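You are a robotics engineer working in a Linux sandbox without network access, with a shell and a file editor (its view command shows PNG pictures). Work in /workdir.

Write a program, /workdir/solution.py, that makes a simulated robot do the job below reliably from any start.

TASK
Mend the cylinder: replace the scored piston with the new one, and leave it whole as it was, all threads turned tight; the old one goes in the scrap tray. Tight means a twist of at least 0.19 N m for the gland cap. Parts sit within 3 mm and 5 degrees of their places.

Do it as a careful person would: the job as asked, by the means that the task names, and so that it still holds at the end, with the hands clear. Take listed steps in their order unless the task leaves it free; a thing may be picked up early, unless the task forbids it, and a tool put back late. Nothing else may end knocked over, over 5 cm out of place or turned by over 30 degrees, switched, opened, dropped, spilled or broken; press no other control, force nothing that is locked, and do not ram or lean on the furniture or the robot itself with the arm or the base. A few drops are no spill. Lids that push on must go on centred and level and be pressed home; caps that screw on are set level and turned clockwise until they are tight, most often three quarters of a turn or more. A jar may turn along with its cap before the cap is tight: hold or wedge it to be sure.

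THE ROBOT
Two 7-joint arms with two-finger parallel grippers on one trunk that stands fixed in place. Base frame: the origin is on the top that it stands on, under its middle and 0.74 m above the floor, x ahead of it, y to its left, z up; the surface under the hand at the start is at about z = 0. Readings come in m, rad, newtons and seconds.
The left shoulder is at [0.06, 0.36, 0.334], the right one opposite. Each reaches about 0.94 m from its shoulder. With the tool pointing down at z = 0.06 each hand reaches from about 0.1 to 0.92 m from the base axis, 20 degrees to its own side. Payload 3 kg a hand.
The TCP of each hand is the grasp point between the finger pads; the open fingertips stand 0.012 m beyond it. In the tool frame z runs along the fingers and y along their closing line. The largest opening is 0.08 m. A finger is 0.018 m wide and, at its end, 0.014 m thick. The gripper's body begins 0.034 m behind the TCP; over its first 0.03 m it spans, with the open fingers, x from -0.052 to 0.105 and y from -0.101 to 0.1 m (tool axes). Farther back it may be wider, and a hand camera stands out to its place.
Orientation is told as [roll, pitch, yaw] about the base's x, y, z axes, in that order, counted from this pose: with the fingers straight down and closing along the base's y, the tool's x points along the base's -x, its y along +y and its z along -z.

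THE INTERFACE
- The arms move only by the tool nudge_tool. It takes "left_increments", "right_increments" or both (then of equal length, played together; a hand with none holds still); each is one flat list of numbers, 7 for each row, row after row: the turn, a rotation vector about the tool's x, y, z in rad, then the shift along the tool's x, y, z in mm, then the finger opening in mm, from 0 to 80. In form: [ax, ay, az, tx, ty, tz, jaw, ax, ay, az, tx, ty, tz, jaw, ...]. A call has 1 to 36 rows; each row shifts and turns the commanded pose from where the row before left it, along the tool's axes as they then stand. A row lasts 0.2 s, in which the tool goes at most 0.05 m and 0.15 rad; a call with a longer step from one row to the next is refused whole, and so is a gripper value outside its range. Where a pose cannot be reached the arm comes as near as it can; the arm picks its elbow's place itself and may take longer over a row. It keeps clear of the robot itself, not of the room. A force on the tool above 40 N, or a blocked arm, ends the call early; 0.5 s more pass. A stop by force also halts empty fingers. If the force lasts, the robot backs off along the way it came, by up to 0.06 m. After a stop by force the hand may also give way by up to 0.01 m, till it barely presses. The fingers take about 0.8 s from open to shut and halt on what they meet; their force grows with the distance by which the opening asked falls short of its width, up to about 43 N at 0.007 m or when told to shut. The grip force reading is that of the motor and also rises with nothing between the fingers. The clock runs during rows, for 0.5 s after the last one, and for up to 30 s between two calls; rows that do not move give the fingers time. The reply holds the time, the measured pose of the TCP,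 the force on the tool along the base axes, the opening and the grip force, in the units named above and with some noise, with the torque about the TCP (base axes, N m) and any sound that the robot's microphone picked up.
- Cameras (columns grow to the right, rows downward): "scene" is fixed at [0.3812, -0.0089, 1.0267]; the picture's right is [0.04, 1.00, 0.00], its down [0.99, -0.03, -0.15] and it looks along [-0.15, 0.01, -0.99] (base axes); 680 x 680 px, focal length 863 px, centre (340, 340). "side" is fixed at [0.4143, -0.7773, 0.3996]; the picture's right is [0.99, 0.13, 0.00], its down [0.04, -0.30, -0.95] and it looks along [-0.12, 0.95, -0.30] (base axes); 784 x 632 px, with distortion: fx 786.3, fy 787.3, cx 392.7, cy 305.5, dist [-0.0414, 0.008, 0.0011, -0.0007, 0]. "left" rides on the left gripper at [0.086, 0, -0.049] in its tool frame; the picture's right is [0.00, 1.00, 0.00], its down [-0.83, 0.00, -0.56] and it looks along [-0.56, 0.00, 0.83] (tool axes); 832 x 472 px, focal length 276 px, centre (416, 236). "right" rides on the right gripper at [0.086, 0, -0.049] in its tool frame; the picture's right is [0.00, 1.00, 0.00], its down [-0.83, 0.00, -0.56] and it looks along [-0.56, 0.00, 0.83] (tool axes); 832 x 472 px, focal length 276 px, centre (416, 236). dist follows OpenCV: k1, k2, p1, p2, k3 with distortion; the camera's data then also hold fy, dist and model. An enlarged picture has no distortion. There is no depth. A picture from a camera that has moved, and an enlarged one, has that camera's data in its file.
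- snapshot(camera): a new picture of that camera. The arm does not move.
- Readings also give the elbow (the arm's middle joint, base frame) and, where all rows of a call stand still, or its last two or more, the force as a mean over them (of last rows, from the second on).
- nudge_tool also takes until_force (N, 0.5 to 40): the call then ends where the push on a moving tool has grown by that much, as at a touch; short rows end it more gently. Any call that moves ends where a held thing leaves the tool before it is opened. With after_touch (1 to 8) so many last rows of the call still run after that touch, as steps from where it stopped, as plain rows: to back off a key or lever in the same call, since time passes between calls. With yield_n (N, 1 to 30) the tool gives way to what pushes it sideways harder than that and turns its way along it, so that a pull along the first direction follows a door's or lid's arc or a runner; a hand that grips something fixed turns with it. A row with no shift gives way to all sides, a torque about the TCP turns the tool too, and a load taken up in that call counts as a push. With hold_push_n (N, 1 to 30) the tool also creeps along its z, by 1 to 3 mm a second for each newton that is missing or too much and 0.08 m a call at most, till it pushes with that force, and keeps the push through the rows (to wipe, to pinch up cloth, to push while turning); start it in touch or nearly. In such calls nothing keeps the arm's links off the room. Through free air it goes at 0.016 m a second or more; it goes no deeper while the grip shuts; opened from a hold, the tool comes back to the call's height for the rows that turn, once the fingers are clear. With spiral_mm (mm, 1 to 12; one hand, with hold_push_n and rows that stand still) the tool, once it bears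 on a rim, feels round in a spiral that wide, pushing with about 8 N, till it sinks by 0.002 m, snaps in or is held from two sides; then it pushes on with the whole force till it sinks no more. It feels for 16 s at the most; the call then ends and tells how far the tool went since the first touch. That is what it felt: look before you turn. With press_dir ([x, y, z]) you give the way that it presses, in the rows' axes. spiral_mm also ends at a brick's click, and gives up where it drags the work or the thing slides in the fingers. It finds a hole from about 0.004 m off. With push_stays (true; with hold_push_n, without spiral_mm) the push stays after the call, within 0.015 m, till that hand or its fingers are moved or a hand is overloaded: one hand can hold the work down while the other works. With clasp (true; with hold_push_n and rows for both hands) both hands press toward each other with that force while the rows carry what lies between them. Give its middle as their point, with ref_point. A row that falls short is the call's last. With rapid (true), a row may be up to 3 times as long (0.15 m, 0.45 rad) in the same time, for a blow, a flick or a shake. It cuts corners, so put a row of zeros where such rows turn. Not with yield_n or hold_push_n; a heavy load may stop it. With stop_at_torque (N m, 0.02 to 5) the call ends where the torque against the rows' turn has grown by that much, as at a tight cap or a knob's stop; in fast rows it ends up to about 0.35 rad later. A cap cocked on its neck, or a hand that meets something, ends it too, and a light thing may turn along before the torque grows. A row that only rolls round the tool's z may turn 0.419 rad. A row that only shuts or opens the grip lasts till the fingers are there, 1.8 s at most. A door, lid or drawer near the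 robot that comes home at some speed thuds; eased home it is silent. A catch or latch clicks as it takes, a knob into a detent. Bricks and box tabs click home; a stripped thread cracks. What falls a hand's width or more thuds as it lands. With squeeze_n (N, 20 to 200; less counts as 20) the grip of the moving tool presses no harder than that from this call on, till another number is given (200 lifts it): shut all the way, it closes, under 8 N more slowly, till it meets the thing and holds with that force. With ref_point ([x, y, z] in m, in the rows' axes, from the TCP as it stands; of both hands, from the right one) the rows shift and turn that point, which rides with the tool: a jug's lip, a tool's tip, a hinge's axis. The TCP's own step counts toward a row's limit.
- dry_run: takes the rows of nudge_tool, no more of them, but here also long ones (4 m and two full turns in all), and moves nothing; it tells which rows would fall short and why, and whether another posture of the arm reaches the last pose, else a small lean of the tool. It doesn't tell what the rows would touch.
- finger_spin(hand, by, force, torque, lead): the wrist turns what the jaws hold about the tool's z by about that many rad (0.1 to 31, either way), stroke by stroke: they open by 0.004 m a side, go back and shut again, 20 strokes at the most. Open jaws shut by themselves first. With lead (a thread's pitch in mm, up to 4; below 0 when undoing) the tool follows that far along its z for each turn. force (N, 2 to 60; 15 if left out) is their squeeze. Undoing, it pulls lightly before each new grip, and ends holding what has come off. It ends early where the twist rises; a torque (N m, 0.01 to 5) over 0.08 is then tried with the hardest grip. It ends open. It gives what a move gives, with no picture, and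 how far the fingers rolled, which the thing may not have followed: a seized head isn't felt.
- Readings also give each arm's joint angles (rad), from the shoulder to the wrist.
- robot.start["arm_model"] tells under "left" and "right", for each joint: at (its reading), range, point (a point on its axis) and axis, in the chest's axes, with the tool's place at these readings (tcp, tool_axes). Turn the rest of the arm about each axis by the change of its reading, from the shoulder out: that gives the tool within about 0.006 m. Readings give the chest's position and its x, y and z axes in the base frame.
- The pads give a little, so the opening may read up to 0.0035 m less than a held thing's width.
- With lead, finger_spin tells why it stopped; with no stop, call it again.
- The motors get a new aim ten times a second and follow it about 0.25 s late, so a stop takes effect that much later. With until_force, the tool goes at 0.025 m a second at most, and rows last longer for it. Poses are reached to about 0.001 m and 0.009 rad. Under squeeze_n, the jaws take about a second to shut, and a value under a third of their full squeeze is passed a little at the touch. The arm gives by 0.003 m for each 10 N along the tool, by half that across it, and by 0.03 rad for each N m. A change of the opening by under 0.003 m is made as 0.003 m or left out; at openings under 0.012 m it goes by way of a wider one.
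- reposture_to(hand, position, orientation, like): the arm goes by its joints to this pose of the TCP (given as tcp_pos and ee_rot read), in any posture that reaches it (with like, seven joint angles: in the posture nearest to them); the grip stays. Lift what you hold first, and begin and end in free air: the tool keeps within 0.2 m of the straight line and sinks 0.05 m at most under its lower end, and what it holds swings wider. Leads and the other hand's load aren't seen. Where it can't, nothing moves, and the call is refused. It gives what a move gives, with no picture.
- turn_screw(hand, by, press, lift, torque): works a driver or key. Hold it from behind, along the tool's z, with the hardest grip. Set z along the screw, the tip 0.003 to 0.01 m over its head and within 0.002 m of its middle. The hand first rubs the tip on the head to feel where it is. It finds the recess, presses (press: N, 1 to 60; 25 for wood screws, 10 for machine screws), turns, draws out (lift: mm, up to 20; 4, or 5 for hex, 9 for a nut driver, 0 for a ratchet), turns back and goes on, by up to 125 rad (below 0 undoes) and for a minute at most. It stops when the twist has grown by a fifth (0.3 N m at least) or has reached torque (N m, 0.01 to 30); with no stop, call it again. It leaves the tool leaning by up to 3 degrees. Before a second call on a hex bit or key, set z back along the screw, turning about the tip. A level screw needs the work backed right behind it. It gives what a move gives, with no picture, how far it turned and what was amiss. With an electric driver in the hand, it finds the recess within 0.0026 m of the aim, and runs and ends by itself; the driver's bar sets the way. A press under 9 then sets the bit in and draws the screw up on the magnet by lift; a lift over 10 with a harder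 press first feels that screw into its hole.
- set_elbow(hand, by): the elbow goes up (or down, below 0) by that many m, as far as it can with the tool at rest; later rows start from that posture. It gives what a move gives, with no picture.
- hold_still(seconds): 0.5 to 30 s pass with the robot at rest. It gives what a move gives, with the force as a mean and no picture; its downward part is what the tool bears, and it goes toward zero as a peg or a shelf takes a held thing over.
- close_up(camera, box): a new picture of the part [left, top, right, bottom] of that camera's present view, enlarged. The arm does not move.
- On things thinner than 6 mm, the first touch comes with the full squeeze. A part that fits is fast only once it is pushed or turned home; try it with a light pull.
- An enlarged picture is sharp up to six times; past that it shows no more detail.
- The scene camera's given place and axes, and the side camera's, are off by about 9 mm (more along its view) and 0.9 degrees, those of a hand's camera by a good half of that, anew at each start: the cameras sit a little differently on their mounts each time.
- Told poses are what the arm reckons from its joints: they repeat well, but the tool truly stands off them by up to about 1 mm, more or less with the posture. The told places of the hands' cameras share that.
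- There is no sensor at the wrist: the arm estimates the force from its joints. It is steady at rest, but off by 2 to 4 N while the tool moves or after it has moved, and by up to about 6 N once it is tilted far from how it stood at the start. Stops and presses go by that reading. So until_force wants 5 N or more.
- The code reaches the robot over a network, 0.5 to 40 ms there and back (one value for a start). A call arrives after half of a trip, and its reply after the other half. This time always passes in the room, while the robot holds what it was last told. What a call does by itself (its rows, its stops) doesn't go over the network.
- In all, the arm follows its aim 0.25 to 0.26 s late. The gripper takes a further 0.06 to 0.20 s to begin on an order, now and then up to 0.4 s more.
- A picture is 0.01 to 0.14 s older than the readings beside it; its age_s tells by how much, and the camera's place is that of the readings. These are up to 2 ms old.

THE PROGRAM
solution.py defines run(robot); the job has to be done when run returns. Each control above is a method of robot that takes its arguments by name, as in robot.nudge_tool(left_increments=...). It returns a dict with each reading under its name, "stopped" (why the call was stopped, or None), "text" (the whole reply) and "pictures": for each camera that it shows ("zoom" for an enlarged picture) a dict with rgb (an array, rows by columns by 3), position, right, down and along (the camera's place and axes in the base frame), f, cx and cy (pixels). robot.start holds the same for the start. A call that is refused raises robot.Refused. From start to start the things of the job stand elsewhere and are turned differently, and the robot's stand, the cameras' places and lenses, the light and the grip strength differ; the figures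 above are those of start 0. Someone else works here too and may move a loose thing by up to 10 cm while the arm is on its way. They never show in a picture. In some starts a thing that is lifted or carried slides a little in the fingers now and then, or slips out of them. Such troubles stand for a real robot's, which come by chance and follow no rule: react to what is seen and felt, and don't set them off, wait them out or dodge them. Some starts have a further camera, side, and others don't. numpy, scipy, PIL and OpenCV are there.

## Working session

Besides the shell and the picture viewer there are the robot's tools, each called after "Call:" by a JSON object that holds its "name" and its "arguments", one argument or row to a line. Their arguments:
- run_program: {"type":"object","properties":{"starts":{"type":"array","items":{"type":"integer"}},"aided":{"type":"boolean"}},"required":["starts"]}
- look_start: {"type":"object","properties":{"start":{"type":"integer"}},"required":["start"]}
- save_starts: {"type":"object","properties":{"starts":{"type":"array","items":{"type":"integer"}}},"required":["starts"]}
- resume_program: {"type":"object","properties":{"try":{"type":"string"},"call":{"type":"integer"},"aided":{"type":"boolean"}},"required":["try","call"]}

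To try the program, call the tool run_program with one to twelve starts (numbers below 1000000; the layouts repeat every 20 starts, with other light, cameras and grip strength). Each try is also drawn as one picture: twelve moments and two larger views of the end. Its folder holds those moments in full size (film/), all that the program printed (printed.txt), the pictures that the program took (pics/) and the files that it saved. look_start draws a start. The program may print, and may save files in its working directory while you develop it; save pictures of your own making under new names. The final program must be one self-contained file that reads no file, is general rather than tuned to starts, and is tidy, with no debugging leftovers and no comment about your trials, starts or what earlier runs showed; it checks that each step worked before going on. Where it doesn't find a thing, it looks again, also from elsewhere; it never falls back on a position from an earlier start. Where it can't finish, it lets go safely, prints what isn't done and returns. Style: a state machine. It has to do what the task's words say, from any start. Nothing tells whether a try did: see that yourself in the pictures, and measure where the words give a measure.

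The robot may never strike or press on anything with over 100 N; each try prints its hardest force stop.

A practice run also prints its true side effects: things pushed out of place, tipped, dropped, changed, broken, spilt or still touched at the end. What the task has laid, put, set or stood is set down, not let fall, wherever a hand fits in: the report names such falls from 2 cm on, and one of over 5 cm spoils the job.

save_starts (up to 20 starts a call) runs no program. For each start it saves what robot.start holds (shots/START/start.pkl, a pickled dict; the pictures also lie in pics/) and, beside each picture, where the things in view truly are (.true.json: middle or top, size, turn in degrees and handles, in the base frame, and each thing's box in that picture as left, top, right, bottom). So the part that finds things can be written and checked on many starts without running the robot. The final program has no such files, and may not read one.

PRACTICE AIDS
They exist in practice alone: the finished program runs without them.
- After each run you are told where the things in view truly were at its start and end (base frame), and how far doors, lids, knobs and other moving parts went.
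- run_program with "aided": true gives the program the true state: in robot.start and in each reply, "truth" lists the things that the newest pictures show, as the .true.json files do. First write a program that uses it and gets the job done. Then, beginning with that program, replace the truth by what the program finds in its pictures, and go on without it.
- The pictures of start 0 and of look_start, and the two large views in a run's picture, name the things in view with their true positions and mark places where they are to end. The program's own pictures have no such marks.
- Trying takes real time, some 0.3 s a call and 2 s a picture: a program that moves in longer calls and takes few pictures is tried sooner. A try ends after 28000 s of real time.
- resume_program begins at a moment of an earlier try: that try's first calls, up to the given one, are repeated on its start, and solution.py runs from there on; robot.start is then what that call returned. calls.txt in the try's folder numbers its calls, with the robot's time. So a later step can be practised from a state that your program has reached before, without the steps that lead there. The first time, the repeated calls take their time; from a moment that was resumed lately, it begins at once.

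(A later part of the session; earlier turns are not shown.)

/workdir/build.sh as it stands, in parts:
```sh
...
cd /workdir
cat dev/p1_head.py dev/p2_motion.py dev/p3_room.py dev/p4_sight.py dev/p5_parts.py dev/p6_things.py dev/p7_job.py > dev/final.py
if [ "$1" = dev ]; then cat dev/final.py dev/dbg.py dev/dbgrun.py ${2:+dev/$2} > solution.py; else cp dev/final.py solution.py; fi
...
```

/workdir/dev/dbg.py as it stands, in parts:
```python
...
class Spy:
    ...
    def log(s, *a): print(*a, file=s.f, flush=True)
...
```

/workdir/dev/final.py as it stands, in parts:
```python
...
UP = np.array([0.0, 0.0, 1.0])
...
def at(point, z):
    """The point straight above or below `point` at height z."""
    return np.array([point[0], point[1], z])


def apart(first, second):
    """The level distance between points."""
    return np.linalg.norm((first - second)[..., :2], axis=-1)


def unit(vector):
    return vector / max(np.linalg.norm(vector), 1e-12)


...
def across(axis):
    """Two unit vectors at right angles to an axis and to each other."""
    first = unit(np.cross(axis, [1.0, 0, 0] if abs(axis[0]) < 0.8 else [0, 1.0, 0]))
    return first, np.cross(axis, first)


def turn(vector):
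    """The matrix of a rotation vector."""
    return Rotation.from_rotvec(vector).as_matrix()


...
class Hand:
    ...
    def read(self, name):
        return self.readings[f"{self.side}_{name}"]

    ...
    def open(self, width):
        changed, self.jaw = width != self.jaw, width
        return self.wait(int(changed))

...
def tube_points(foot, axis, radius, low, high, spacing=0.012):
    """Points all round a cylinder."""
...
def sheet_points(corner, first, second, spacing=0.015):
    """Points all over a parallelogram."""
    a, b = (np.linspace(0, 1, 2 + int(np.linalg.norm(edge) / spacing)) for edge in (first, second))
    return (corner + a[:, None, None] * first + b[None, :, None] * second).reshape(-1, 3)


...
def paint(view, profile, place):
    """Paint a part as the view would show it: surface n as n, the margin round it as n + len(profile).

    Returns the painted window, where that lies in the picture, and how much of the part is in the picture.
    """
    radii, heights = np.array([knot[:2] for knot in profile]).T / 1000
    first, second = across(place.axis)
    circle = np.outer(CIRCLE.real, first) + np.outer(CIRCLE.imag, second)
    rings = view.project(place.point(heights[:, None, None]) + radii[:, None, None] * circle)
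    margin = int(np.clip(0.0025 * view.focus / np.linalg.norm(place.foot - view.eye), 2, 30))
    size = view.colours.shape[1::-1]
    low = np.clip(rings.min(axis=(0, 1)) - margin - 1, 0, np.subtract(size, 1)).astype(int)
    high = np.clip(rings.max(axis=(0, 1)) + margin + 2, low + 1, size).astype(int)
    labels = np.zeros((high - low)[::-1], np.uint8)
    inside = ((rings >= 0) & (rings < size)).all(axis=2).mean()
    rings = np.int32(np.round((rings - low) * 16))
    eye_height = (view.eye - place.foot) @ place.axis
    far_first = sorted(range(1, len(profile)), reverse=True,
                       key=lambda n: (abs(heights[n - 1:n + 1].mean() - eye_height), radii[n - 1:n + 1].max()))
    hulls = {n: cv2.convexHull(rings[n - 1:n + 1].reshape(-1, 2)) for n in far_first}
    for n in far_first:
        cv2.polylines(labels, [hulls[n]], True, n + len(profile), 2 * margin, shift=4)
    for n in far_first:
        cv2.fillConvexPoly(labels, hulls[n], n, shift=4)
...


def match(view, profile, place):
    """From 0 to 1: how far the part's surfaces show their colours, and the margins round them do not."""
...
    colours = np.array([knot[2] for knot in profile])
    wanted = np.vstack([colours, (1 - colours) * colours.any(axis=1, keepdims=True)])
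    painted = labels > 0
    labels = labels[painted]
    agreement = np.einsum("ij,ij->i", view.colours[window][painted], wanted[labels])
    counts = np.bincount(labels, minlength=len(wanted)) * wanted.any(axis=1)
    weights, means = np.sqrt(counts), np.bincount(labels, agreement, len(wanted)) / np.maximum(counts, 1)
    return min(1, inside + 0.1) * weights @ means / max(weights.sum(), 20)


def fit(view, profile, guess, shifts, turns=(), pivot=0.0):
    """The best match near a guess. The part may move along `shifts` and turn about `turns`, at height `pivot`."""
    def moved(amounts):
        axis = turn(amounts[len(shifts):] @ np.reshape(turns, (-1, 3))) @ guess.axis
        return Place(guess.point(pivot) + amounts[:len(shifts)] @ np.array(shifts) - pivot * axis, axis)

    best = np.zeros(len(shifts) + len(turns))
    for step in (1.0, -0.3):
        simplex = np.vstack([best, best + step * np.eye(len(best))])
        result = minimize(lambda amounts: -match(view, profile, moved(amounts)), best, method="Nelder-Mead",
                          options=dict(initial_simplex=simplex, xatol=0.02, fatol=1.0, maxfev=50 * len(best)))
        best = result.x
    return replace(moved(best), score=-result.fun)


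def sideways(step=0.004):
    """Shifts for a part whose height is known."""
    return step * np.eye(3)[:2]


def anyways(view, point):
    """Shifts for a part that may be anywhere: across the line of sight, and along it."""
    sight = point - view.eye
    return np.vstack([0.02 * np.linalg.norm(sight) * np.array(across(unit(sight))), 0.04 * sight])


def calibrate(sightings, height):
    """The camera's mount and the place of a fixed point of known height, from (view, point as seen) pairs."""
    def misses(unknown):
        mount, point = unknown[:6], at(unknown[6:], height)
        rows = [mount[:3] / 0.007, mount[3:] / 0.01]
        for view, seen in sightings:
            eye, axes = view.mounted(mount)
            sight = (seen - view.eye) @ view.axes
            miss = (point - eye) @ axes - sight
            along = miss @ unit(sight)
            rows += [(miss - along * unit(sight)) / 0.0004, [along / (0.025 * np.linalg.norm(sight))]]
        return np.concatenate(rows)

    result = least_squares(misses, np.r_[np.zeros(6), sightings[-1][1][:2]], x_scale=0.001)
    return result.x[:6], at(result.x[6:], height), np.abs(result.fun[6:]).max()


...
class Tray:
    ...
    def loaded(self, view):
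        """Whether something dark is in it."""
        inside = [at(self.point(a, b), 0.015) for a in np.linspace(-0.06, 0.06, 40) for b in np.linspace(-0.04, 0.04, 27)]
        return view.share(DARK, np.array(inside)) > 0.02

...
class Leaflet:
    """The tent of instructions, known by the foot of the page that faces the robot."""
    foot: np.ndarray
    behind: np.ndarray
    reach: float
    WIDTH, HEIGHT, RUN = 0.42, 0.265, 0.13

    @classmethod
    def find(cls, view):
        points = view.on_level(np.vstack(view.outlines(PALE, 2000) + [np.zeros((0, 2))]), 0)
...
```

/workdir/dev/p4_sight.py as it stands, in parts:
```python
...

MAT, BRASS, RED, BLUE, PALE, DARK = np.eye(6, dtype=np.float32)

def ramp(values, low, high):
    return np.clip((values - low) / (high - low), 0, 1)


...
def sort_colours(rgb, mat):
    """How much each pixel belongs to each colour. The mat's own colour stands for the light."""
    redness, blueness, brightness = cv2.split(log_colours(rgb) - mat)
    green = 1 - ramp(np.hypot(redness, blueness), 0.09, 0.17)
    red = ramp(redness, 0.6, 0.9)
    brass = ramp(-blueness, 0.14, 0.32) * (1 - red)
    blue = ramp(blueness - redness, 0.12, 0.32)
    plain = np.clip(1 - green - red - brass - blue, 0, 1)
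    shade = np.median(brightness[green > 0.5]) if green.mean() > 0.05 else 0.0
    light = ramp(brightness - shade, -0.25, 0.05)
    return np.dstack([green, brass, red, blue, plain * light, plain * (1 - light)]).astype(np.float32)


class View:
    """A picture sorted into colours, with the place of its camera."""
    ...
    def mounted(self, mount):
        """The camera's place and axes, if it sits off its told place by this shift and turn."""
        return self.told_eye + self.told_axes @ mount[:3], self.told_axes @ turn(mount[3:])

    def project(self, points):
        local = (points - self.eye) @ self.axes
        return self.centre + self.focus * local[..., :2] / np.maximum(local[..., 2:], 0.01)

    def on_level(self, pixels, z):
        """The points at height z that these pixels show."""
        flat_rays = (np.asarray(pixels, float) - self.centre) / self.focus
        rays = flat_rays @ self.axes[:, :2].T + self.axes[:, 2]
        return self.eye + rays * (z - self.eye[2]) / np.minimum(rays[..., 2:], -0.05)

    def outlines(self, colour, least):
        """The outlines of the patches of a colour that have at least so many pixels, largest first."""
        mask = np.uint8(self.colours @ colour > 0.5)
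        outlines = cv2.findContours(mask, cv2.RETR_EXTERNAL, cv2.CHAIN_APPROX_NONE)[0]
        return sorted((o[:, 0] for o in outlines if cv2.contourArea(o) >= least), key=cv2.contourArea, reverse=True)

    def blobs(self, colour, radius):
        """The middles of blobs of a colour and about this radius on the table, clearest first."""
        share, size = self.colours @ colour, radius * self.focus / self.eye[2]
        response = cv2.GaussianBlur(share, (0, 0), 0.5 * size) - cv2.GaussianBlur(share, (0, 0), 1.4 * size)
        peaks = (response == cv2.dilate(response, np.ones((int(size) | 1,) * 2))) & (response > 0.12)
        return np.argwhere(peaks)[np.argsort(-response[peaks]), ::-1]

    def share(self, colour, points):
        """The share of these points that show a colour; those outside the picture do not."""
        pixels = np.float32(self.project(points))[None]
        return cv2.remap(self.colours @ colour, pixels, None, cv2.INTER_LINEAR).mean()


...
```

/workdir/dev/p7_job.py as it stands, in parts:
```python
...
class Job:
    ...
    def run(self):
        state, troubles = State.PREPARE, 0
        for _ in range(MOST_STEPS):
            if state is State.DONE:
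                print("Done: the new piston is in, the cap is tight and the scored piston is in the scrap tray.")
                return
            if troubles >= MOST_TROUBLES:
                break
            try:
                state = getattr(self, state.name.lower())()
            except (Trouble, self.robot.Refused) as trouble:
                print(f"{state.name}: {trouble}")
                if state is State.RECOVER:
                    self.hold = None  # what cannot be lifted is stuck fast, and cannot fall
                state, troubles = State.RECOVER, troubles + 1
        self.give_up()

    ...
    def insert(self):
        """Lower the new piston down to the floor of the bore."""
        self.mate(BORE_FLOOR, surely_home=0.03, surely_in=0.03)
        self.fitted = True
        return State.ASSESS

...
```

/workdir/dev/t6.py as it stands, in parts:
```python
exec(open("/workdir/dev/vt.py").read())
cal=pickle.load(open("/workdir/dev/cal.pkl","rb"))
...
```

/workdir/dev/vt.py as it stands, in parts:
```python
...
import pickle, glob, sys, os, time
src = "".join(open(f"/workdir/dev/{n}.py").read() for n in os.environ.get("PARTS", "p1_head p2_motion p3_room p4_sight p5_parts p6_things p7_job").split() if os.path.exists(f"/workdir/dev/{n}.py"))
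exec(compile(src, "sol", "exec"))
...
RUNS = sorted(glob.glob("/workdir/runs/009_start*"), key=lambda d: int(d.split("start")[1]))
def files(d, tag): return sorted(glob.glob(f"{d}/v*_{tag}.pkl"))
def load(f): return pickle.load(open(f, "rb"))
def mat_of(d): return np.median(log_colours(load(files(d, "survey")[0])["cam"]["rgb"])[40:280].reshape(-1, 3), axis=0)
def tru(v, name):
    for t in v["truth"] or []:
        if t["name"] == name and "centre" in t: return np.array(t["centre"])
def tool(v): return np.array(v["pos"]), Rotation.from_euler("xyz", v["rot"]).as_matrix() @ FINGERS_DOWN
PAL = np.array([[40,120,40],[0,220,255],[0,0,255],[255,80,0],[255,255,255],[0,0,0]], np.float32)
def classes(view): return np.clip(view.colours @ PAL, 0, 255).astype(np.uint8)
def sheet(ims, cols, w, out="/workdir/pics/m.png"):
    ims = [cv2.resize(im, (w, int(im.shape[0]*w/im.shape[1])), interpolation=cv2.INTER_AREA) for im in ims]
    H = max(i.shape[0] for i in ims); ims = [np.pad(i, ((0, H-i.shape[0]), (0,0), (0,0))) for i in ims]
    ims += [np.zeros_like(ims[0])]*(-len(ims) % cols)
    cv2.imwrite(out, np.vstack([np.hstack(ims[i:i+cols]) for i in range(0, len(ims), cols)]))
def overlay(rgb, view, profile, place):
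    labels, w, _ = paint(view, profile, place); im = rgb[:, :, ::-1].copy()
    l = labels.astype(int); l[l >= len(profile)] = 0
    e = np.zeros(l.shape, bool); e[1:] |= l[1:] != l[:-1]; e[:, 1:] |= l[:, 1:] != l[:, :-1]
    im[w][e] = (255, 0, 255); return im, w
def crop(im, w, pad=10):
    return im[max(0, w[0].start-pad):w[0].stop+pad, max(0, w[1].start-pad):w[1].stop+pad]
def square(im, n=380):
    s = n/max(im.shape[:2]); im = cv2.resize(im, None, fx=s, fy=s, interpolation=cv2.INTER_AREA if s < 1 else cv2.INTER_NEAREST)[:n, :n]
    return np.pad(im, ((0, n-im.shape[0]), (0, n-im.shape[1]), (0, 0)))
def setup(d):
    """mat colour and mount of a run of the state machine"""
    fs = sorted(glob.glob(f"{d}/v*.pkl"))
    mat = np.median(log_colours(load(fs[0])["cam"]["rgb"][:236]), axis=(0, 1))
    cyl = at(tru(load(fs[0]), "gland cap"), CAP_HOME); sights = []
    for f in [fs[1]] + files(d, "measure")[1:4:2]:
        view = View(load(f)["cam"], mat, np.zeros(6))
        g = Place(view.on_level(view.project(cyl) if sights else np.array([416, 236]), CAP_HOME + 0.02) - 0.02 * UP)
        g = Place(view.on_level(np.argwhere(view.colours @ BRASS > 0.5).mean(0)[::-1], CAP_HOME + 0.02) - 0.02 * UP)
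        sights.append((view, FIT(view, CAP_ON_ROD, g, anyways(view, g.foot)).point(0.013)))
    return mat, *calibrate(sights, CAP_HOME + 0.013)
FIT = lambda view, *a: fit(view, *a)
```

```bash
cd /workdir && mkdir -p dev/v1 && cp dev/p?_*.py dev/v1/ && python3 - <<'EOF'
def sub(f, a, b):
    s = open(f).read(); assert s.count(a) == 1, (f, a, s.count(a)); open(f, 'w').write(s.replace(a, b))
sub('dev/p4_sight.py', "MAT, BRASS, RED, BLUE, PALE, DARK = np.eye(6, dtype=np.float32)", "MAT, BRASS, RED, BLUE, PALE, DARK, BROWN = np.eye(7, dtype=np.float32)")
sub('dev/p4_sight.py', '''    return np.dstack([green, brass, red, blue, plain * light, plain * (1 - light)]).astype(np.float32)
''', '''    pale, dark, warm = plain * light, plain * (1 - light), ramp(redness - blueness, 0.2, 0.32)
    return np.dstack([green, brass, red, blue, pale, dark * (1 - warm), dark * warm]).astype(np.float32)
''')
sub('dev/vt.py', "[255,255,255],[0,0,0]]", "[255,255,255],[0,0,0],[30,80,150]]")
EOF
cat > dev/p5_parts.py <<'EOF'


# ---------------------------------------------------------------- matching round parts to pictures
# A profile lists (radius, height, colour of the surface that leads there) from a part's foot up, in mm.
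# A colour of full weight must not show round its surface; one of less weight may.

ANY = np.zeros(7, np.float32)
STEEL, RUST, TAR = PALE + 0.8 * (DARK + BROWN) + 0.2 * MAT, BROWN + 0.6 * (DARK + BRASS), DARK + 0.9 * BROWN
CAP_BODY = ((0, 0, ANY), (26.9, 0, BRASS), (26.9, 22, BRASS), (10, 25, BRASS), (8, 28, TAR))
CAP_ALONE = CAP_BODY + ((0, 28, ANY),)
CAP_ON_ROD = CAP_BODY + ((7.2, 28, ANY), (7.2, 45, ANY), (0, 46, ANY))
OLD_TIP = ((7, 70, ANY), (7, 83.5, ANY), (7.2, 83.5, RED), (7.2, 93, RED), (5.7, 94.3, RED), (0, 94.3, RED))
OLD_PISTON = ((0, 0, ANY), (18, 0, RUST), (18, 22, RUST), (9, 22, RUST), (7, 24, TAR), (7, 83.5, TAR)) + OLD_TIP[2:]
NEW_PISTON = ((0, 0, ANY), (18, 0, STEEL), (18, 4.7, STEEL), (18, 8.7, BLUE), (18, 12.2, ANY), (18, 18.4, BRASS),
              (18, 20.5, ANY), (17, 21.7, STEEL), (7, 21.7, STEEL), (7, 92.5, STEEL), (5.5, 94.3, ANY), (0, 94.3, STEEL))
CIRCLE = np.exp(2j * np.pi * np.arange(32) / 32)


@dataclass
class Place:
    """Where a round part is: the middle of its foot, its axis, and how well the pictures bear that out."""
    foot: np.ndarray
    axis: np.ndarray = field(default_factory=UP.copy)
    score: float = 0.0

    @property
    def tilted(self):
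        return bool(abs(self.axis[2]) < 0.975)

    @property
    def heading(self):
        return np.arctan2(self.axis[1], self.axis[0])

    def point(self, height):
        return self.foot + height * self.axis


def paint(view, profile, place):
    """Paint a part as the view would show it: surface n as n, the margin round it as n + len(profile).

    Returns the painted window, where that lies in the picture, and how much of the part is in the picture.
    """
    radii, heights = np.array([knot[:2] for knot in profile]).T / 1000
    first, second = across(place.axis)
    circle = np.outer(CIRCLE.real, first) + np.outer(CIRCLE.imag, second)
    rings = view.project(place.point(heights[:, None, None]) + radii[:, None, None] * circle)
    margin = int(np.clip(0.0025 * view.focus / np.linalg.norm(place.foot - view.eye), 2, 30))
    size = view.colours.shape[1::-1]
    low = np.clip(rings.min(axis=(0, 1)) - margin - 1, 0, np.subtract(size, 1)).astype(int)
    high = np.clip(rings.max(axis=(0, 1)) + margin + 2, low + 1, size).astype(int)
    labels = np.zeros((high - low)[::-1], np.uint8)
    inside = ((rings >= 0) & (rings < size)).all(axis=2).mean()
    rings = np.int32(np.round((rings - low) * 16))
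    eye_height = (view.eye - place.foot) @ place.axis
    far_first = sorted(range(1, len(profile)), reverse=True,
                       key=lambda n: (abs(heights[n - 1] + heights[n] - 2 * eye_height), max(radii[n - 1], radii[n])))
    hulls = {n: cv2.convexHull(rings[n - 1:n + 1].reshape(-1, 2)) for n in far_first}
    for n in far_first:
        cv2.polylines(labels, [hulls[n]], True, n + len(profile), 2 * margin, shift=4)
    for n in far_first:
        cv2.fillConvexPoly(labels, hulls[n], n, shift=4)
    return labels, (slice(low[1], high[1]), slice(low[0], high[0])), inside


def match(view, profile, place):
    """From 0 to 1: how far the part's surfaces show their colours, and the margins round them do not."""
    labels, window, inside = paint(view, profile, place)
    colours = np.array([knot[2] for knot in profile])
    wanted = np.vstack([colours, (colours < 1) * colours.any(axis=1, keepdims=True)])
    painted = labels > 0
    labels = labels[painted]
    agreement = np.einsum("ij,ij->i", view.colours[window][painted], wanted[labels])
    counts = np.bincount(labels, minlength=len(wanted)) * wanted.any(axis=1)
    means = (np.bincount(labels, agreement, len(wanted)) / np.maximum(counts, 1)).reshape(2, -1)
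    weights = np.sqrt(counts).reshape(2, -1)
    surfaces, margins = (weights * means).sum(axis=1) / np.maximum(weights.sum(axis=1), 10)
    return min(1, inside + 0.1) * surfaces * margins


def fit(views, profile, guess, shifts, turns=(), pivot=0.0):
    """The best match near a guess. The part may move along `shifts` and turn about `turns`, at height `pivot`."""
    def moved(amounts):
        axis = turn(amounts[len(shifts):] @ np.reshape(turns, (-1, 3))) @ guess.axis
        return Place(guess.point(pivot) + amounts[:len(shifts)] @ np.array(shifts) - pivot * axis, axis)

    def misfit(amounts):
        return -np.mean([match(view, profile, moved(amounts)) for view in views])

    best = np.zeros(len(shifts) + len(turns))
    for step in (1.0, -0.3):
        simplex = np.vstack([best, best + step * np.eye(len(best))])
        result = minimize(misfit, best, method="Nelder-Mead",
                          options=dict(initial_simplex=simplex, xatol=0.02, fatol=1.0, maxfev=50 * len(best)))
        best = result.x
    return replace(moved(best), score=-result.fun)


def sideways(step=0.004):
    """Shifts for a part whose height is known."""
    return step * np.eye(3)[:2]


def anyways(view, point):
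    """Shifts for a part that may be anywhere: across the line of sight, and along it."""
    sight = point - view.eye
    return np.vstack([0.02 * np.linalg.norm(sight) * np.array(across(unit(sight))), 0.04 * sight])


def calibrate(sightings, height):
    """The camera's mount and the place of a fixed point of known height, from (view, point as seen) pairs."""
    def misses(unknown):
        mount, point = unknown[:6], at(unknown[6:], height)
        rows = [mount[:3] / 0.007, mount[3:] / 0.01]
        for view, seen in sightings:
            eye, axes = view.mounted(mount)
            sight = (seen - view.eye) @ view.axes
            miss = (point - eye) @ axes - sight
            along = miss @ unit(sight)
            rows += [(miss - along * unit(sight)) / 0.0004, [along / (0.025 * np.linalg.norm(sight))]]
        return np.concatenate(rows)

    result = least_squares(misses, np.r_[np.zeros(6), sightings[-1][1][:2]], x_scale=0.001)
    return result.x[:6], at(result.x[6:], height), np.abs(result.fun[6:]).max()
EOF
cat > dev/p6_things.py <<'EOF'


# ---------------------------------------------------------------- the things on the table

@dataclass
class Oblong:
    """A thing with a rectangular outline of one colour."""
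    middle: np.ndarray
    along: np.ndarray

    @classmethod
    def find(cls, view, near=None):
        for outline in view.outlines(cls.COLOUR, 1000):
            middle, size, angle = cv2.minAreaRect(np.float32(view.on_level(outline, cls.OUTLINE_HEIGHT)[:, :2] * 1000))
            middle, excess = at(middle, 0) / 1000, np.sort(size) / 1000 - [cls.WIDTH, cls.LENGTH]
            if excess.min() > -0.015 and excess.max() < 0.05 and (near is None or apart(middle, near) < 0.03):
                return cls(middle, heading(np.radians(angle + 90 * (size[1] > size[0]))))
        return None

    def point(self, along, across_it, z=0.0):
        return at(self.middle + along * self.along + across_it * np.cross(UP, self.along), z)


class Tray(Oblong):
    COLOUR, LENGTH, WIDTH, HEIGHT, OUTLINE_HEIGHT, FLOOR = RED, 0.16, 0.12, 0.035, 0.021, 0.004

    def loaded(self, view):
        """Whether something dark is in it."""
        inside = [self.point(a, b, 0.015) for a in np.linspace(-0.06, 0.06, 40) for b in np.linspace(-0.04, 0.04, 27)]
        return view.share(DARK + BROWN, np.array(inside)) > 0.02

    def points(self):
        corners = [self.point(a * self.LENGTH / 2, b * self.WIDTH / 2) for a, b in ((1, 1), (-1, 1), (-1, -1), (1, -1))]
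        return np.vstack([sheet_points(corners[i], corners[i - 1] - corners[i], self.HEIGHT * UP) for i in range(4)])


class Fixture(Oblong):
    """The plate with the cylinder clamped in its middle."""
    COLOUR, LENGTH, WIDTH, OUTLINE_HEIGHT = DARK, 0.136, 0.104, 0.01
    # half length, half width and top of the plate, the flange, the clamps and the two ports
    BLOCKS = ((0.068, 0.052, 0.014), (0.035, 0.035, 0.026), (0.056, 0.009, 0.037), (0.008, 0.038, 0.047), (0.008, 0.038, 0.07))
    BARREL_RADIUS, RIM = 0.024, 0.089

    def points(self):
        tops = [sheet_points(self.point(-a, -b, top), 2 * a * self.along, 2 * b * np.cross(UP, self.along), 0.011)
                for a, b, top in self.BLOCKS]
        return np.vstack(tops + [tube_points(self.middle, UP, self.BARREL_RADIUS, 0.03, self.RIM)])


@dataclass
class Leaflet:
    """The tent of instructions, known by the foot of the page that faces the robot."""
    foot: np.ndarray
    behind: np.ndarray
    reach: float
    WIDTH, HEIGHT, RUN = 0.42, 0.265, 0.13

    @classmethod
    def find(cls, view):
        points = view.on_level(np.vstack(view.outlines(PALE, 2000) + [np.zeros((0, 2))]), 0)
        points = points[(points[:, 0] > 0.3) & (points[:, 0] < 0.61) & (np.abs(points[:, 1]) < 0.55)]
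        edge = points[:0]
        for angle in np.radians(np.arange(-45, 46)):
            depths = points @ heading(angle)
            counts, limits = np.histogram(depths, np.arange(-0.2, 1, 0.002))
            on_line = np.abs(depths - limits[np.convolve(counts, np.ones(3), "same").argmax()] - 0.001) < 0.003
            if on_line.sum() > len(edge):
                edge, behind = points[on_line], heading(angle)
        if len(edge) < 50:
            return None
        along = np.cross(UP, behind)
        low, high = np.percentile(edge @ along, [1, 99])
        foot = behind * np.mean(edge @ behind) + along * (low + high) / 2
        return cls(foot, behind, max(cls.WIDTH - (high - low) / 2, (high - low) / 2))

    def points(self):
        half = self.reach * np.cross(UP, self.behind)
        return sheet_points(self.foot - half, 2 * half, self.RUN * self.behind + self.HEIGHT * UP)

    def covers(self, view, pixels):
        """Which of these pixels show the page."""
        page = cv2.convexHull(np.float32(view.project(self.points())))
        return np.array([cv2.pointPolygonTest(page, (float(u), float(v)), False) > 0 for u, v in pixels], bool)


@dataclass(frozen=True)
class Grip:
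    """Where the fingers close on a part: across its axis or, `aside` from that, on two end faces."""
    height: float
    width: float
    aside: float = 0.0

    @property
    def jaw(self):
        return self.width + 0.016


@dataclass(frozen=True, eq=False)
class Part:
    """A loose round part. Its first grip is the one that it is fitted with."""
    name: str
    profile: tuple
    colour: np.ndarray
    radius: float   # of its thick end
    length: float
    droop: float    # of its axis when it lies on its side
    steady: float   # the tilt from which it surely comes to stand by itself
    grips: tuple
    MIDDLE = 0.013  # the height of the thick end's middle

    def points(self, place):
        return np.vstack([tube_points(place.foot, place.axis, self.radius, 0, 0.024),
                          tube_points(place.foot, place.axis, 0.007, 0, self.length)])


PISTON_GRIPS = (Grip(0.08, 0.014), Grip(0.058, 0.014), Grip(0.037, 0.014), Grip(0.011, 0.036), Grip(0.011, 0.022, 0.021))
CAP = Part("gland cap", CAP_ALONE, BRASS, 0.027, 0.028, 0.0, 0.6, (Grip(0.015, 0.054), Grip(0.012, 0.024, 0.024)))
OLD = Part("scored piston", OLD_PISTON, BROWN, 0.018, 0.094, 0.15, 0.24, PISTON_GRIPS)
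NEW = Part("new piston", NEW_PISTON, PALE + BRASS + 4 * BLUE, 0.018, 0.094, 0.15, 0.24, PISTON_GRIPS)
ALL_AXES = [-UP] + [heading(angle) * np.cos(rise) + UP * np.sin(rise)
                    for rise in (-0.15, 0.3, 0.9) for angle in np.arange(16) * np.pi / 8]


def seen_at(view, pixel, z, axis=UP):
    """The place of a part whose thick end's middle shows in this pixel and is at height z."""
    return Place(view.on_level(pixel, z) - Part.MIDDLE * axis, axis)


def fit_level(view, part, guess):
    """Match a part that rests as in the guess, but may be shifted or, if it is tilted, turned."""
    return fit([view], part.profile, guess, sideways(), [0.1 * UP] * guess.tilted, Part.MIDDLE)


def fit_free(views, part, guess):
    """Match a part that may rest anyhow."""
    return fit(views, part.profile, guess, anyways(views[0], guess.foot) / 2, 0.2 * np.array(across(guess.axis)), Part.MIDDLE)


def best_first(places):
    return sorted(places, key=lambda place: -place.score)


def fallen_matches(view, part, pixels):
    """Matches for a part that rests anyhow, with its thick end near one of these pixels."""
    guesses = [seen_at(view, pixel, part.radius, axis) for pixel in pixels for axis in ALL_AXES]
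    guesses = best_first(replace(guess, score=match(view, part.profile, guess)) for guess in guesses)
    distinct = [guess for n, guess in enumerate(guesses[:40])
                if all(apart(guess.foot, other.foot) > 0.03 or guess.axis @ other.axis < 0.7 for other in guesses[:n])]
    return best_first(fit_free([view], part, guess) for guess in distinct[:4])
EOF
python3 - <<'EOF'
def sub(f, a, b):
    s = open(f).read(); assert s.count(a) == 1, (f, a, s.count(a)); open(f, 'w').write(s.replace(a, b))
sub('/workdir/dev/vt.py', "FIT = lambda view, *a: fit(view, *a)", "FIT = lambda view, *a: fit([view], *a)\nCAP_HOME = 0.074")
sub('/workdir/dev/vt.py', "p5_parts p6_things p7_job", "p5_parts p6_things")
EOF
cat > /tmp/a.py <<'EOF'
import sys; sys.path.insert(0,'/workdir/dev')
from vt import *
# fixture, standing scores in survey and close views
for d in RUNS:
    mat=mat_of(d); v=load(files(d,'survey')[0]); view=View(v['cam'],mat,np.zeros(6)); c=tru(v,'gland cap'); n=tru(v,'new piston')
    fx=Fixture.find(view,c); leaf=Leaflet.find(view)
    out=[d[-7:], fx and (fx.middle[:2]-c[:2]).round(3), fx and fx.along[:2].round(2)]
    for part,z,t in ((replace(CAP,profile=CAP_ON_ROD),0.087,c),(NEW,0.013,n)):
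        b=view.blobs(part.colour,part.radius); b=b[~leaf.covers(view,b)]; s=view.on_level(b,0)
        b=b[(s[:,0]>0.03)&(s[:,0]<0.66)&(abs(s[:,1])<0.55)&(apart(s,np.array([.06,.36,0]))>.11)&(apart(s,np.array([.06,-.36,0]))>.11)][:6]
        r=[fit_level(view,part,seen_at(view,p,z)) for p in b]
        out+=['|',[(i,round(float(p.score),2)) for i,p in enumerate(r) if apart(p.foot,t)<0.025],'false',round(max([0]+[p.score for p in r if apart(p.foot,t)>=0.025]),2)]
    for tag,name,prof,z in (('c','gland cap',CAP_ON_ROD,0.074),('old','scored piston',OLD_TIP,0.026),('new','new piston',NEW_PISTON,0),('cap','gland cap',CAP_ALONE,0)):
        for f in files(d,tag)[:1]:
            v=load(f); view=View(v['cam'],mat,np.zeros(6)); t=tru(v,name)
            g=Place(at(t,z)); p=fit([view],prof,g,sideways(0.008)); p=fit([view],prof,p,anyways(view,p.foot)); out+=[tag,round(p.score,2)]
    print(*out)
EOF
python3 /tmp/a.py
```

```text
_start2 [-0.002 -0.005] [-0.01  1.  ] | [(0, 0.76)] false 0 | [(0, 0.69)] false 0.76 c 0.92 old 0.98 new 0.71
_start7 [-0.003  0.007] [-0.02  1.  ] | [(0, 0.79)] false 0 | [(0, 0.72)] false 0.74 c 0.91 old 0.98
_start8 [-0.    -0.001] [-0.  1.] | [(0, 0.8)] false 0 | [(0, 0.72)] false 0.77 c 0.82 old 0.98
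_start9 [0.003 0.004] [-0.02  1.  ] | [(0, 0.8)] false 0 | [(0, 0.7)] false 0.72 c 0.9 old 0.97 new 0.52 cap 0.94
start10 [ 0.001 -0.003] [-0.01  1.  ] | [(0, 0.82)] false 0 | [(0, 0.68)] false 0.72 c 0.9 old 0.97
start11 [0.006 0.006] [-0.  1.] | [(0, 0.83)] false 0 | [(0, 0.61)] false 0.79 c 0.92 old 0.97 new 0.66 cap 0.95
start12 [ 0.006 -0.002] [-0.  1.] | [(0, 0.79)] false 0 | [(0, 0.6)] false 0.74 c 0.9 old 0.98 new 0.72 cap 0.95
start13 [-0.001 -0.003] [-0.  1.] | [(0, 0.77)] false 0 | [(0, 0.66)] false 0.73 c 0.91 old 0.97 new 0.72 cap 0.95
start14 [-0.005 -0.006] [0. 1.] | [(0, 0.76)] false 0 | [(1, 0.74)] false 0.75 c 0.84 old 0.98 new 0.79 cap 0.95
start15 [0.002 0.002] [-0.  1.] | [(0, 0.77)] false 0 | [(0, 0.61)] false 0.72 c 0.89 old 0.98 new 0.73 cap 0.95
start16 [ 0.001 -0.002] [-0.  1.] | [(0, 0.77)] false 0 | [(0, 0.65)] false 0.71 c 0.9 old 0.98 new 0.7 cap 0.94
start17 [-0.003 -0.001] [0. 1.] | [(0, 0.77)] false 0 | [(0, 0.7)] false 0.74 c 0.9 old 0.97 new 0.55 cap 0.95
```

```bash
cd /workdir && cat > /tmp/a.py <<'EOF'
import sys; sys.path.insert(0,'/workdir/dev')
from vt import *
ims=[]
for d in [RUNS[i] for i in (3,5,8,11)]:
    mat=mat_of(d); v=load(files(d,'survey')[0]); view=View(v['cam'],mat,np.zeros(6)); n=tru(v,'new piston'); leaf=Leaflet.find(view); part=NEW
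    b=view.blobs(part.colour,part.radius); b=b[~leaf.covers(view,b)]; s=view.on_level(b,0)
    b=b[(s[:,0]>0.03)&(s[:,0]<0.66)&(abs(s[:,1])<0.55)&(apart(s,np.array([.06,.36,0]))>.11)&(apart(s,np.array([.06,-.36,0]))>.11)][:6]
    r=best_first(fit_level(view,part,seen_at(view,p,0.013)) for p in b)
    for p in r[:2]:
        im,w=overlay(classes(view)[:,:,::-1],view,NEW_PISTON,p); ims.append(square(crop(im,w,25),300))
    v=load(files(d,'new')[0]); view=View(v['cam'],mat,np.zeros(6)); p=fit([view],NEW_PISTON,Place(at(n,0)),sideways(0.008)); p=fit([view],NEW_PISTON,p,anyways(view,p.foot))
    im,w=overlay(v['cam']['rgb'],view,NEW_PISTON,p); ims.append(square(crop(im,w),300))
    im,w=overlay(classes(view)[:,:,::-1],view,NEW_PISTON,p); ims.append(square(crop(im,w),300))
sheet(ims,4,300)
EOF
python3 /tmp/a.py
```

```text
(no output)
```

View /workdir/pics/m.png

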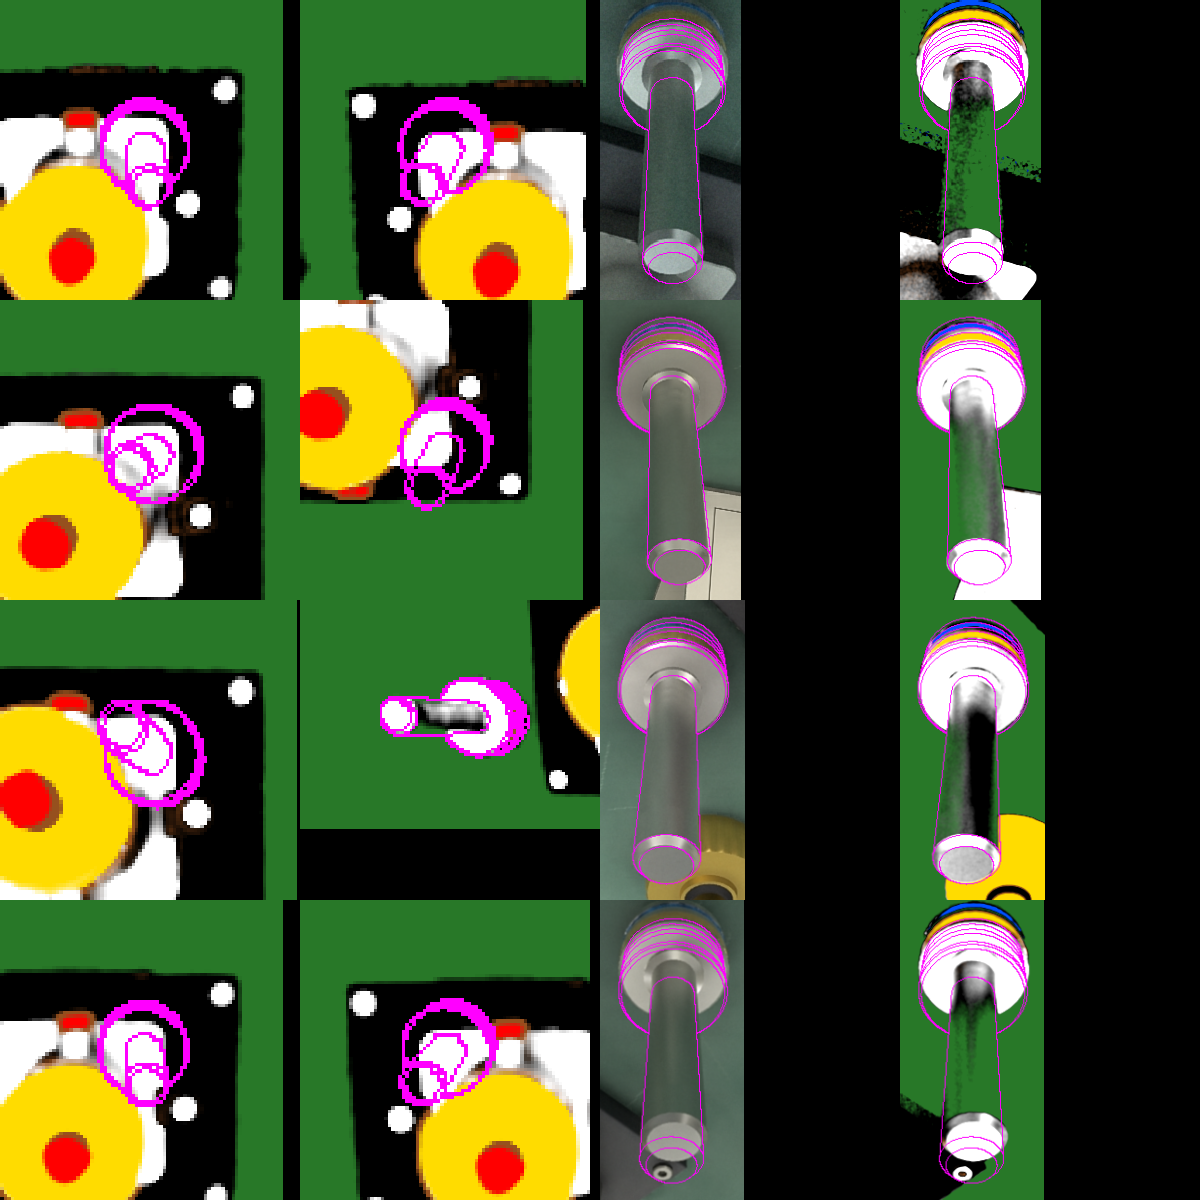

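```bash
cd /workdir && python3 - <<'EOF'
def sub(f, a, b):
    s = open(f).read(); assert s.count(a) == 1, (f, a, s.count(a)); open(f, 'w').write(s.replace(a, b))
sub('dev/p5_parts.py', '''NEW_PISTON = ((0, 0, ANY), (18, 0, STEEL), (18, 4.7, STEEL), (18, 8.7, BLUE), (18, 12.2, ANY), (18, 18.4, BRASS),
              (18, 20.5, ANY), (17, 21.7, STEEL), (7, 21.7, STEEL), (7, 92.5, STEEL), (5.5, 94.3, ANY), (0, 94.3, STEEL))
''', '''NEW_HEAD = ((0, 0, ANY), (18, 0, ANY), (18, 4.7, ANY), (18, 8.7, BLUE), (18, 12.2, ANY), (18, 18.4, BRASS), (18, 20.5, ANY))
NEW_UPRIGHT = NEW_HEAD + ((17, 21.7, PALE), (7, 21.7, PALE), (7, 92.5, ANY), (5.5, 94.3, ANY), (0, 94.3, PALE))
NEW_TILTED = NEW_HEAD + ((17, 21.7, ANY), (7, 21.7, STEEL), (7, 92.5, STEEL), (5.5, 94.3, ANY), (0, 94.3, ANY))
''')
sub('dev/p5_parts.py', '''    surfaces, margins = (weights * means).sum(axis=1) / np.maximum(weights.sum(axis=1), 10)
    return min(1, inside + 0.1) * surfaces * margins
''', '''    if weights.sum(axis=1).min() < 5:
        return 0.0
    surfaces = np.exp(np.average(np.log(0.03 + 0.97 * means[0]), weights=weights[0]))
    return min(1, inside + 0.1) * surfaces * np.average(means[1], weights=weights[1])
''')
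sub('dev/p6_things.py', "    profile: tuple\n", "    upright: tuple  # its profile as it shows when it stands\n    tilted: tuple   # and when it does not\n")
sub('dev/p6_things.py', '''    def points(self, place):
        return np.vstack([tube''', '''    def profile(self, place):
        return self.tilted if place.tilted else self.upright

    def points(self, place):
        return np.vstack([tube''')
sub('dev/p6_things.py', '"gland cap", CAP_ALONE,', '"gland cap", CAP_ALONE, CAP_ALONE,')
sub('dev/p6_things.py', '"scored piston", OLD_PISTON,', '"scored piston", OLD_PISTON, OLD_PISTON,')
sub('dev/p6_things.py', '"new piston", NEW_PISTON,', '"new piston", NEW_UPRIGHT, NEW_TILTED,')
s=open('dev/p6_things.py').read().replace("part.profile, guess", "part.profile(guess), guess"); open('dev/p6_things.py','w').write(s)
EOF
cat > /tmp/a.py <<'EOF'
import sys; sys.path.insert(0,'/workdir/dev')
from vt import *
def cands(view,part,leaf,n):
    b=view.blobs(part.colour,part.radius); b=b[~leaf.covers(view,b)]; s=view.on_level(b,0)
    return b[(s[:,0]>0.03)&(s[:,0]<0.66)&(abs(s[:,1])<0.55)&(apart(s,np.array([.06,.36,0]))>.11)&(apart(s,np.array([.06,-.36,0]))>.11)][:n]
for d in RUNS:
    mat=mat_of(d); v=load(files(d,'survey')[0]); view=View(v['cam'],mat,np.zeros(6)); c=tru(v,'gland cap'); n=tru(v,'new piston')
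    leaf=Leaflet.find(view); out=[d[-7:]]
    for part,z,t in ((replace(CAP,upright=CAP_ON_ROD),0.087,c),(NEW,0.013,n)):
        r=[fit_level(view,part,seen_at(view,p,z)) for p in cands(view,part,leaf,6)]
        out+=['|',[(i,round(float(p.score),2)) for i,p in enumerate(r) if apart(p.foot,t)<0.025],'false',round(max([0]+[p.score for p in r if apart(p.foot,t)>=0.025]),2)]
    for tag,name,prof,z in (('c','gland cap',CAP_ON_ROD,0.074),('old','scored piston',OLD_TIP,0.026),('new','new piston',NEW_UPRIGHT,0),('cap','gland cap',CAP_ALONE,0)):
        for f in files(d,tag)[:1]:
            v=load(f); view=View(v['cam'],mat,np.zeros(6)); t=tru(v,name)
            g=Place(at(t,z)); p=fit([view],prof,g,sideways(0.008)); p=fit([view],prof,p,anyways(view,p.foot)); out+=[tag,round(p.score,2)]
    print(*out)
ims=[]
for d,ns in (('/workdir/runs/013_start1',('v070_assess','v076_assess','v081_assess','v087_assess')),('/workdir/runs/013_start3',('v072_assess','v078_assess'))):
    mat,mount,c,w=setup(d); leaf=Leaflet.find(View(load(f'{d}/{ns[0]}.pkl')['cam'],mat,mount))
    for n in ns:
        v=load(f'{d}/{n}.pkl'); view=View(v['cam'],mat,mount); t0=time.time()
        r=fallen_matches(view,NEW,cands(view,NEW,leaf,6))
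        print(n,round(time.time()-t0,1),[round(float(p.score),2) for p in r],r[0].point(0.047),tru(v,'new piston'),np.degrees(np.arccos(r[0].axis[2])).round(), 'old', [round(float(p.score),2) for p in fallen_matches(view,OLD,cands(view,OLD,leaf,6))])
        im,w=overlay(v['cam']['rgb'],view,NEW_TILTED,r[0]); ims.append(square(crop(im,w,25),300))
sheet(ims,3,300)
EOF
python3 /tmp/a.py
```

```text
_start2 | [(0, 0.7)] false 0 | [(0, 0.4)] false 0.48 c 0.91 old 0.98 new 0.81
_start7 | [(0, 0.76)] false 0 | [(0, 0.42)] false 0.37 c 0.91 old 0.98
_start8 | [(0, 0.79)] false 0 | [(0, 0.42)] false 0.3 c 0.83 old 0.98
_start9 | [(0, 0.75)] false 0 | [(0, 0.4)] false 0.35 c 0.9 old 0.97 new 0.81 cap 0.94
start10 | [(0, 0.8)] false 0 | [(0, 0.37)] false 0.33 c 0.9 old 0.98
start11 | [(0, 0.78)] false 0 | [(0, 0.38)] false 0.37 c 0.91 old 0.98 new 0.73 cap 0.95
start12 | [(0, 0.76)] false 0 | [(0, 0.32)] false 0.34 c 0.89 old 0.98 new 0.83 cap 0.95
start13 | [(0, 0.75)] false 0 | [(0, 0.35)] false 0.36 c 0.9 old 0.97 new 0.86 cap 0.95
start14 | [(0, 0.72)] false 0 | [(1, 0.4)] false 0.38 c 0.85 old 0.97 new 0.81 cap 0.95
start15 | [(0, 0.72)] false 0 | [(0, 0.34)] false 0.35 c 0.89 old 0.98 new 0.78 cap 0.95
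start16 | [(0, 0.74)] false 0 | [(0, 0.37)] false 0.32 c 0.9 old 0.98 new 0.86 cap 0.95
start17 | [(0, 0.71)] false 0 | [(0, 0.39)] false 0.39 c 0.9 old 0.98 new 0.85 cap 0.95
v070_assess 0.4 [0.73, 0.69, 0.54, 0.52] [ 0.3448 -0.0247  0.0563] [ 0.301 -0.059  0.029] 19.0 old [0.42, 0.37, 0.37, 0.34]
v076_assess 0.4 [0.8, 0.67, 0.57, 0.56] [0.309  0.0135 0.0389] [ 0.301 -0.059  0.029] 32.0 old [0.45, 0.4, 0.35, 0.35]
v081_assess 0.4 [0.83, 0.79, 0.72, 0.72] [0.3133 0.0323 0.0431] [ 0.301 -0.059  0.029] 27.0 old [0.41, 0.41, 0.4, 0.39]
v087_assess 0.4 [0.83, 0.78, 0.7, 0.51] [0.4122 0.185  0.0434] [ 0.301 -0.059  0.029] 36.0 old [0.63, 0.49, 0.36]
v072_assess 0.4 [0.75, 0.67, 0.67, 0.62] [ 0.3298 -0.1495  0.0413] [ 0.37  -0.152  0.014] 26.0 old [0.46, 0.4, 0.31, 0.3]
v078_assess 0.4 [0.84, 0.84, 0.66, 0.42] [ 0.3501 -0.0814  0.0568] [ 0.37  -0.152  0.014] 20.0 old [0.46, 0.46, 0.44, 0.4]
```

View /workdir/pics/m.png

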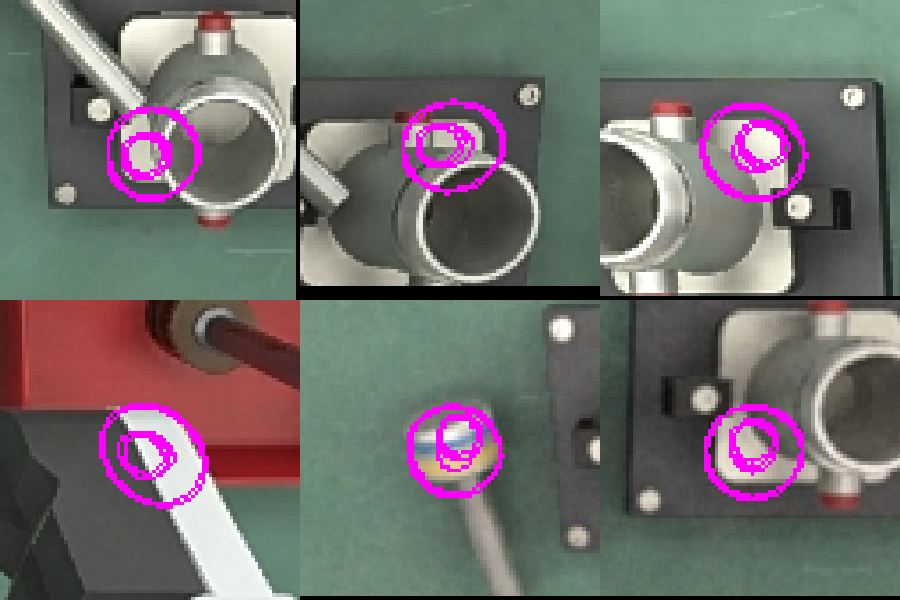

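```bash
cd /workdir && python3 - <<'EOF'
def sub(f, a, b):
    s = open(f).read(); assert s.count(a) == 1, (f, a, s.count(a)); open(f, 'w').write(s.replace(a, b))
s=open('dev/p6_things.py').read(); s=s[:s.index("def best_first")]
s+='''def best_fallen(view, part, pixel):
    """The best match for a part that rests anyhow, with its thick end near this pixel."""
    def worth(place):
        """A tilted part that is seen end on hides what it is known by."""
        side_on = np.linalg.norm(np.cross(place.axis, unit(place.foot - view.eye)))
        return place.score * (min(1, side_on / 0.6) if place.tilted else 1)

    guesses = [seen_at(view, pixel, part.radius, axis) for axis in ALL_AXES]
    guesses = sorted((replace(guess, score=match(view, part.profile(guess), guess)) for guess in guesses), key=worth)[::-1]
    distinct = [guess for n, guess in enumerate(guesses) if all(guess.axis @ other.axis < 0.7 for other in guesses[:n])]
    best = max((fit_free([view], part, guess) for guess in distinct[:3]), key=worth)
    return replace(best, score=worth(best))
'''
s=s.replace("ALL_AXES = [-UP] + [heading(angle) * np.cos(rise) + UP * np.sin(rise)\n                    for","ALL_AXES = [UP, -UP] + [heading(angle) * np.cos(rise) + UP * np.sin(rise)\n                        for")
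s=s.replace("PALE + BRASS + 4 * BLUE","PALE + 6 * BLUE")
open('dev/p6_things.py','w').write(s)
EOF
cat > /tmp/a.py <<'EOF'
import sys; sys.path.insert(0,'/workdir/dev')
from vt import *
def cands(view,part,leaf,n):
    b=view.blobs(part.colour,part.radius); b=b[~leaf.covers(view,b)]; s=view.on_level(b,0)
    return b[(s[:,0]>0.03)&(s[:,0]<0.66)&(abs(s[:,1])<0.55)&(apart(s,np.array([.06,.36,0]))>.11)&(apart(s,np.array([.06,-.36,0]))>.11)][:n]
out=[]
for d in RUNS:
    mat=mat_of(d); v=load(files(d,'survey')[0]); view=View(v['cam'],mat,np.zeros(6)); n=tru(v,'new piston'); leaf=Leaflet.find(view)
    out.append(np.flatnonzero(apart(view.on_level(cands(view,NEW,leaf,9),0.013),n)<0.025))
print(out)
ims=[]
for d,ns,zs in (('/workdir/runs/013_start1',('v070_assess','v076_assess','v081_assess','v087_assess'),('v072_assess',)),('/workdir/runs/013_start3',('v072_assess','v078_assess'),('v080_assess',))):
    mat,mount,c,w=setup(d); leaf=Leaflet.find(View(load(f'{d}/{ns[0]}.pkl')['cam'],mat,mount))
    for n in ns:
        v=load(f'{d}/{n}.pkl'); view=View(v['cam'],mat,mount); t0=time.time(); b=cands(view,NEW,leaf,4)
        r=[best_fallen(view,NEW,p) for p in b]; p=max(r,key=lambda p:p.score)
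        print(n,round(time.time()-t0,1),[round(float(p.score),2) for p in r],p.point(0.047),tru(v,'new piston'),np.degrees(np.arccos(p.axis[2])).round())
        im,w=overlay(v['cam']['rgb'],view,NEW_TILTED,p); ims.append(square(crop(im,w,25),300))
        if n==ns[0]: first=view.on_level(b[0],0.018)
    for n in zs:
        v=load(f'{d}/{n}.pkl'); view=View(v['cam'],mat,mount); t0=time.time(); p=best_fallen(view,NEW,view.project(first))
        print(n,round(time.time()-t0,1),p.score,p.point(0.047),np.degrees(np.arccos(p.axis[2])).round())
        im,w=overlay(v['cam']['rgb'],view,NEW_TILTED,p); ims.append(square(crop(im,w,25),300))
for d,n in (('013_start0','v060'),('013_start0','v065'),('012_start0','v041')):
    d='/workdir/runs/'+d; mat,mount,c,w=setup(d); v=load(glob.glob(f'{d}/{n}*')[0]); view=View(v['cam'],mat,mount); t=tru(v,'new piston')
    print(fit_level(view,NEW,Place(at(t,0)+[.004,.003,0])), t)
sheet(ims,4,300)
EOF
python3 /tmp/a.py
```

```text
[array([0]), array([0, 5]), array([0]), array([0]), array([0]), array([0]), array([1]), array([0]), array([3]), array([0]), array([0]), array([0])]
v070_assess 0.8 [0.72, 0.25, 0.08, 0.59] [ 0.2704 -0.0797  0.0451] [ 0.301 -0.059  0.029] 13.0
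v076_assess 0.7 [0.55, 0.06, 0.14, 0.13] [ 0.2928 -0.06    0.0095] [ 0.301 -0.059  0.029] 100.0
v081_assess 0.8 [0.55, 0.05, 0.07, 0.09] [ 0.2902 -0.0824  0.0018] [ 0.301 -0.059  0.029] 64.0
v087_assess 0.7 [0.62, 0.06, 0.06, 0.61] [ 0.2689 -0.0715  0.0518] [ 0.301 -0.059  0.029] 11.0
v072_assess 0.7 0.7320397724901702 [ 0.2989 -0.0616  0.0231] 91.0
v072_assess 0.5 [0.18, 0.05, 0.03, 0.07] [ 0.3237 -0.156   0.0224] [ 0.37  -0.152  0.014] 32.0
v078_assess 0.8 [0.57, 0.06, 0.1, 0.06] [ 0.3708 -0.149   0.0028] [ 0.37  -0.152  0.014] 92.0
v080_assess 0.7 0.8441265287168039 [ 0.3703 -0.149  -0.001 ] 96.0
Place(foot=array([ 0.3798, -0.1725,  0.    ]), axis=array([0., 0., 1.]), score=np.float64(0.8516883998999586)) [ 0.381 -0.172  0.047]
Place(foot=array([ 0.3807, -0.1707,  0.    ]), axis=array([0., 0., 1.]), score=np.float64(0.753718725475584)) [ 0.381 -0.172  0.047]
Place(foot=array([ 0.3792, -0.1725,  0.    ]), axis=array([0., 0., 1.]), score=np.float64(0.8415935620658985)) [ 0.381 -0.172  0.047]
```

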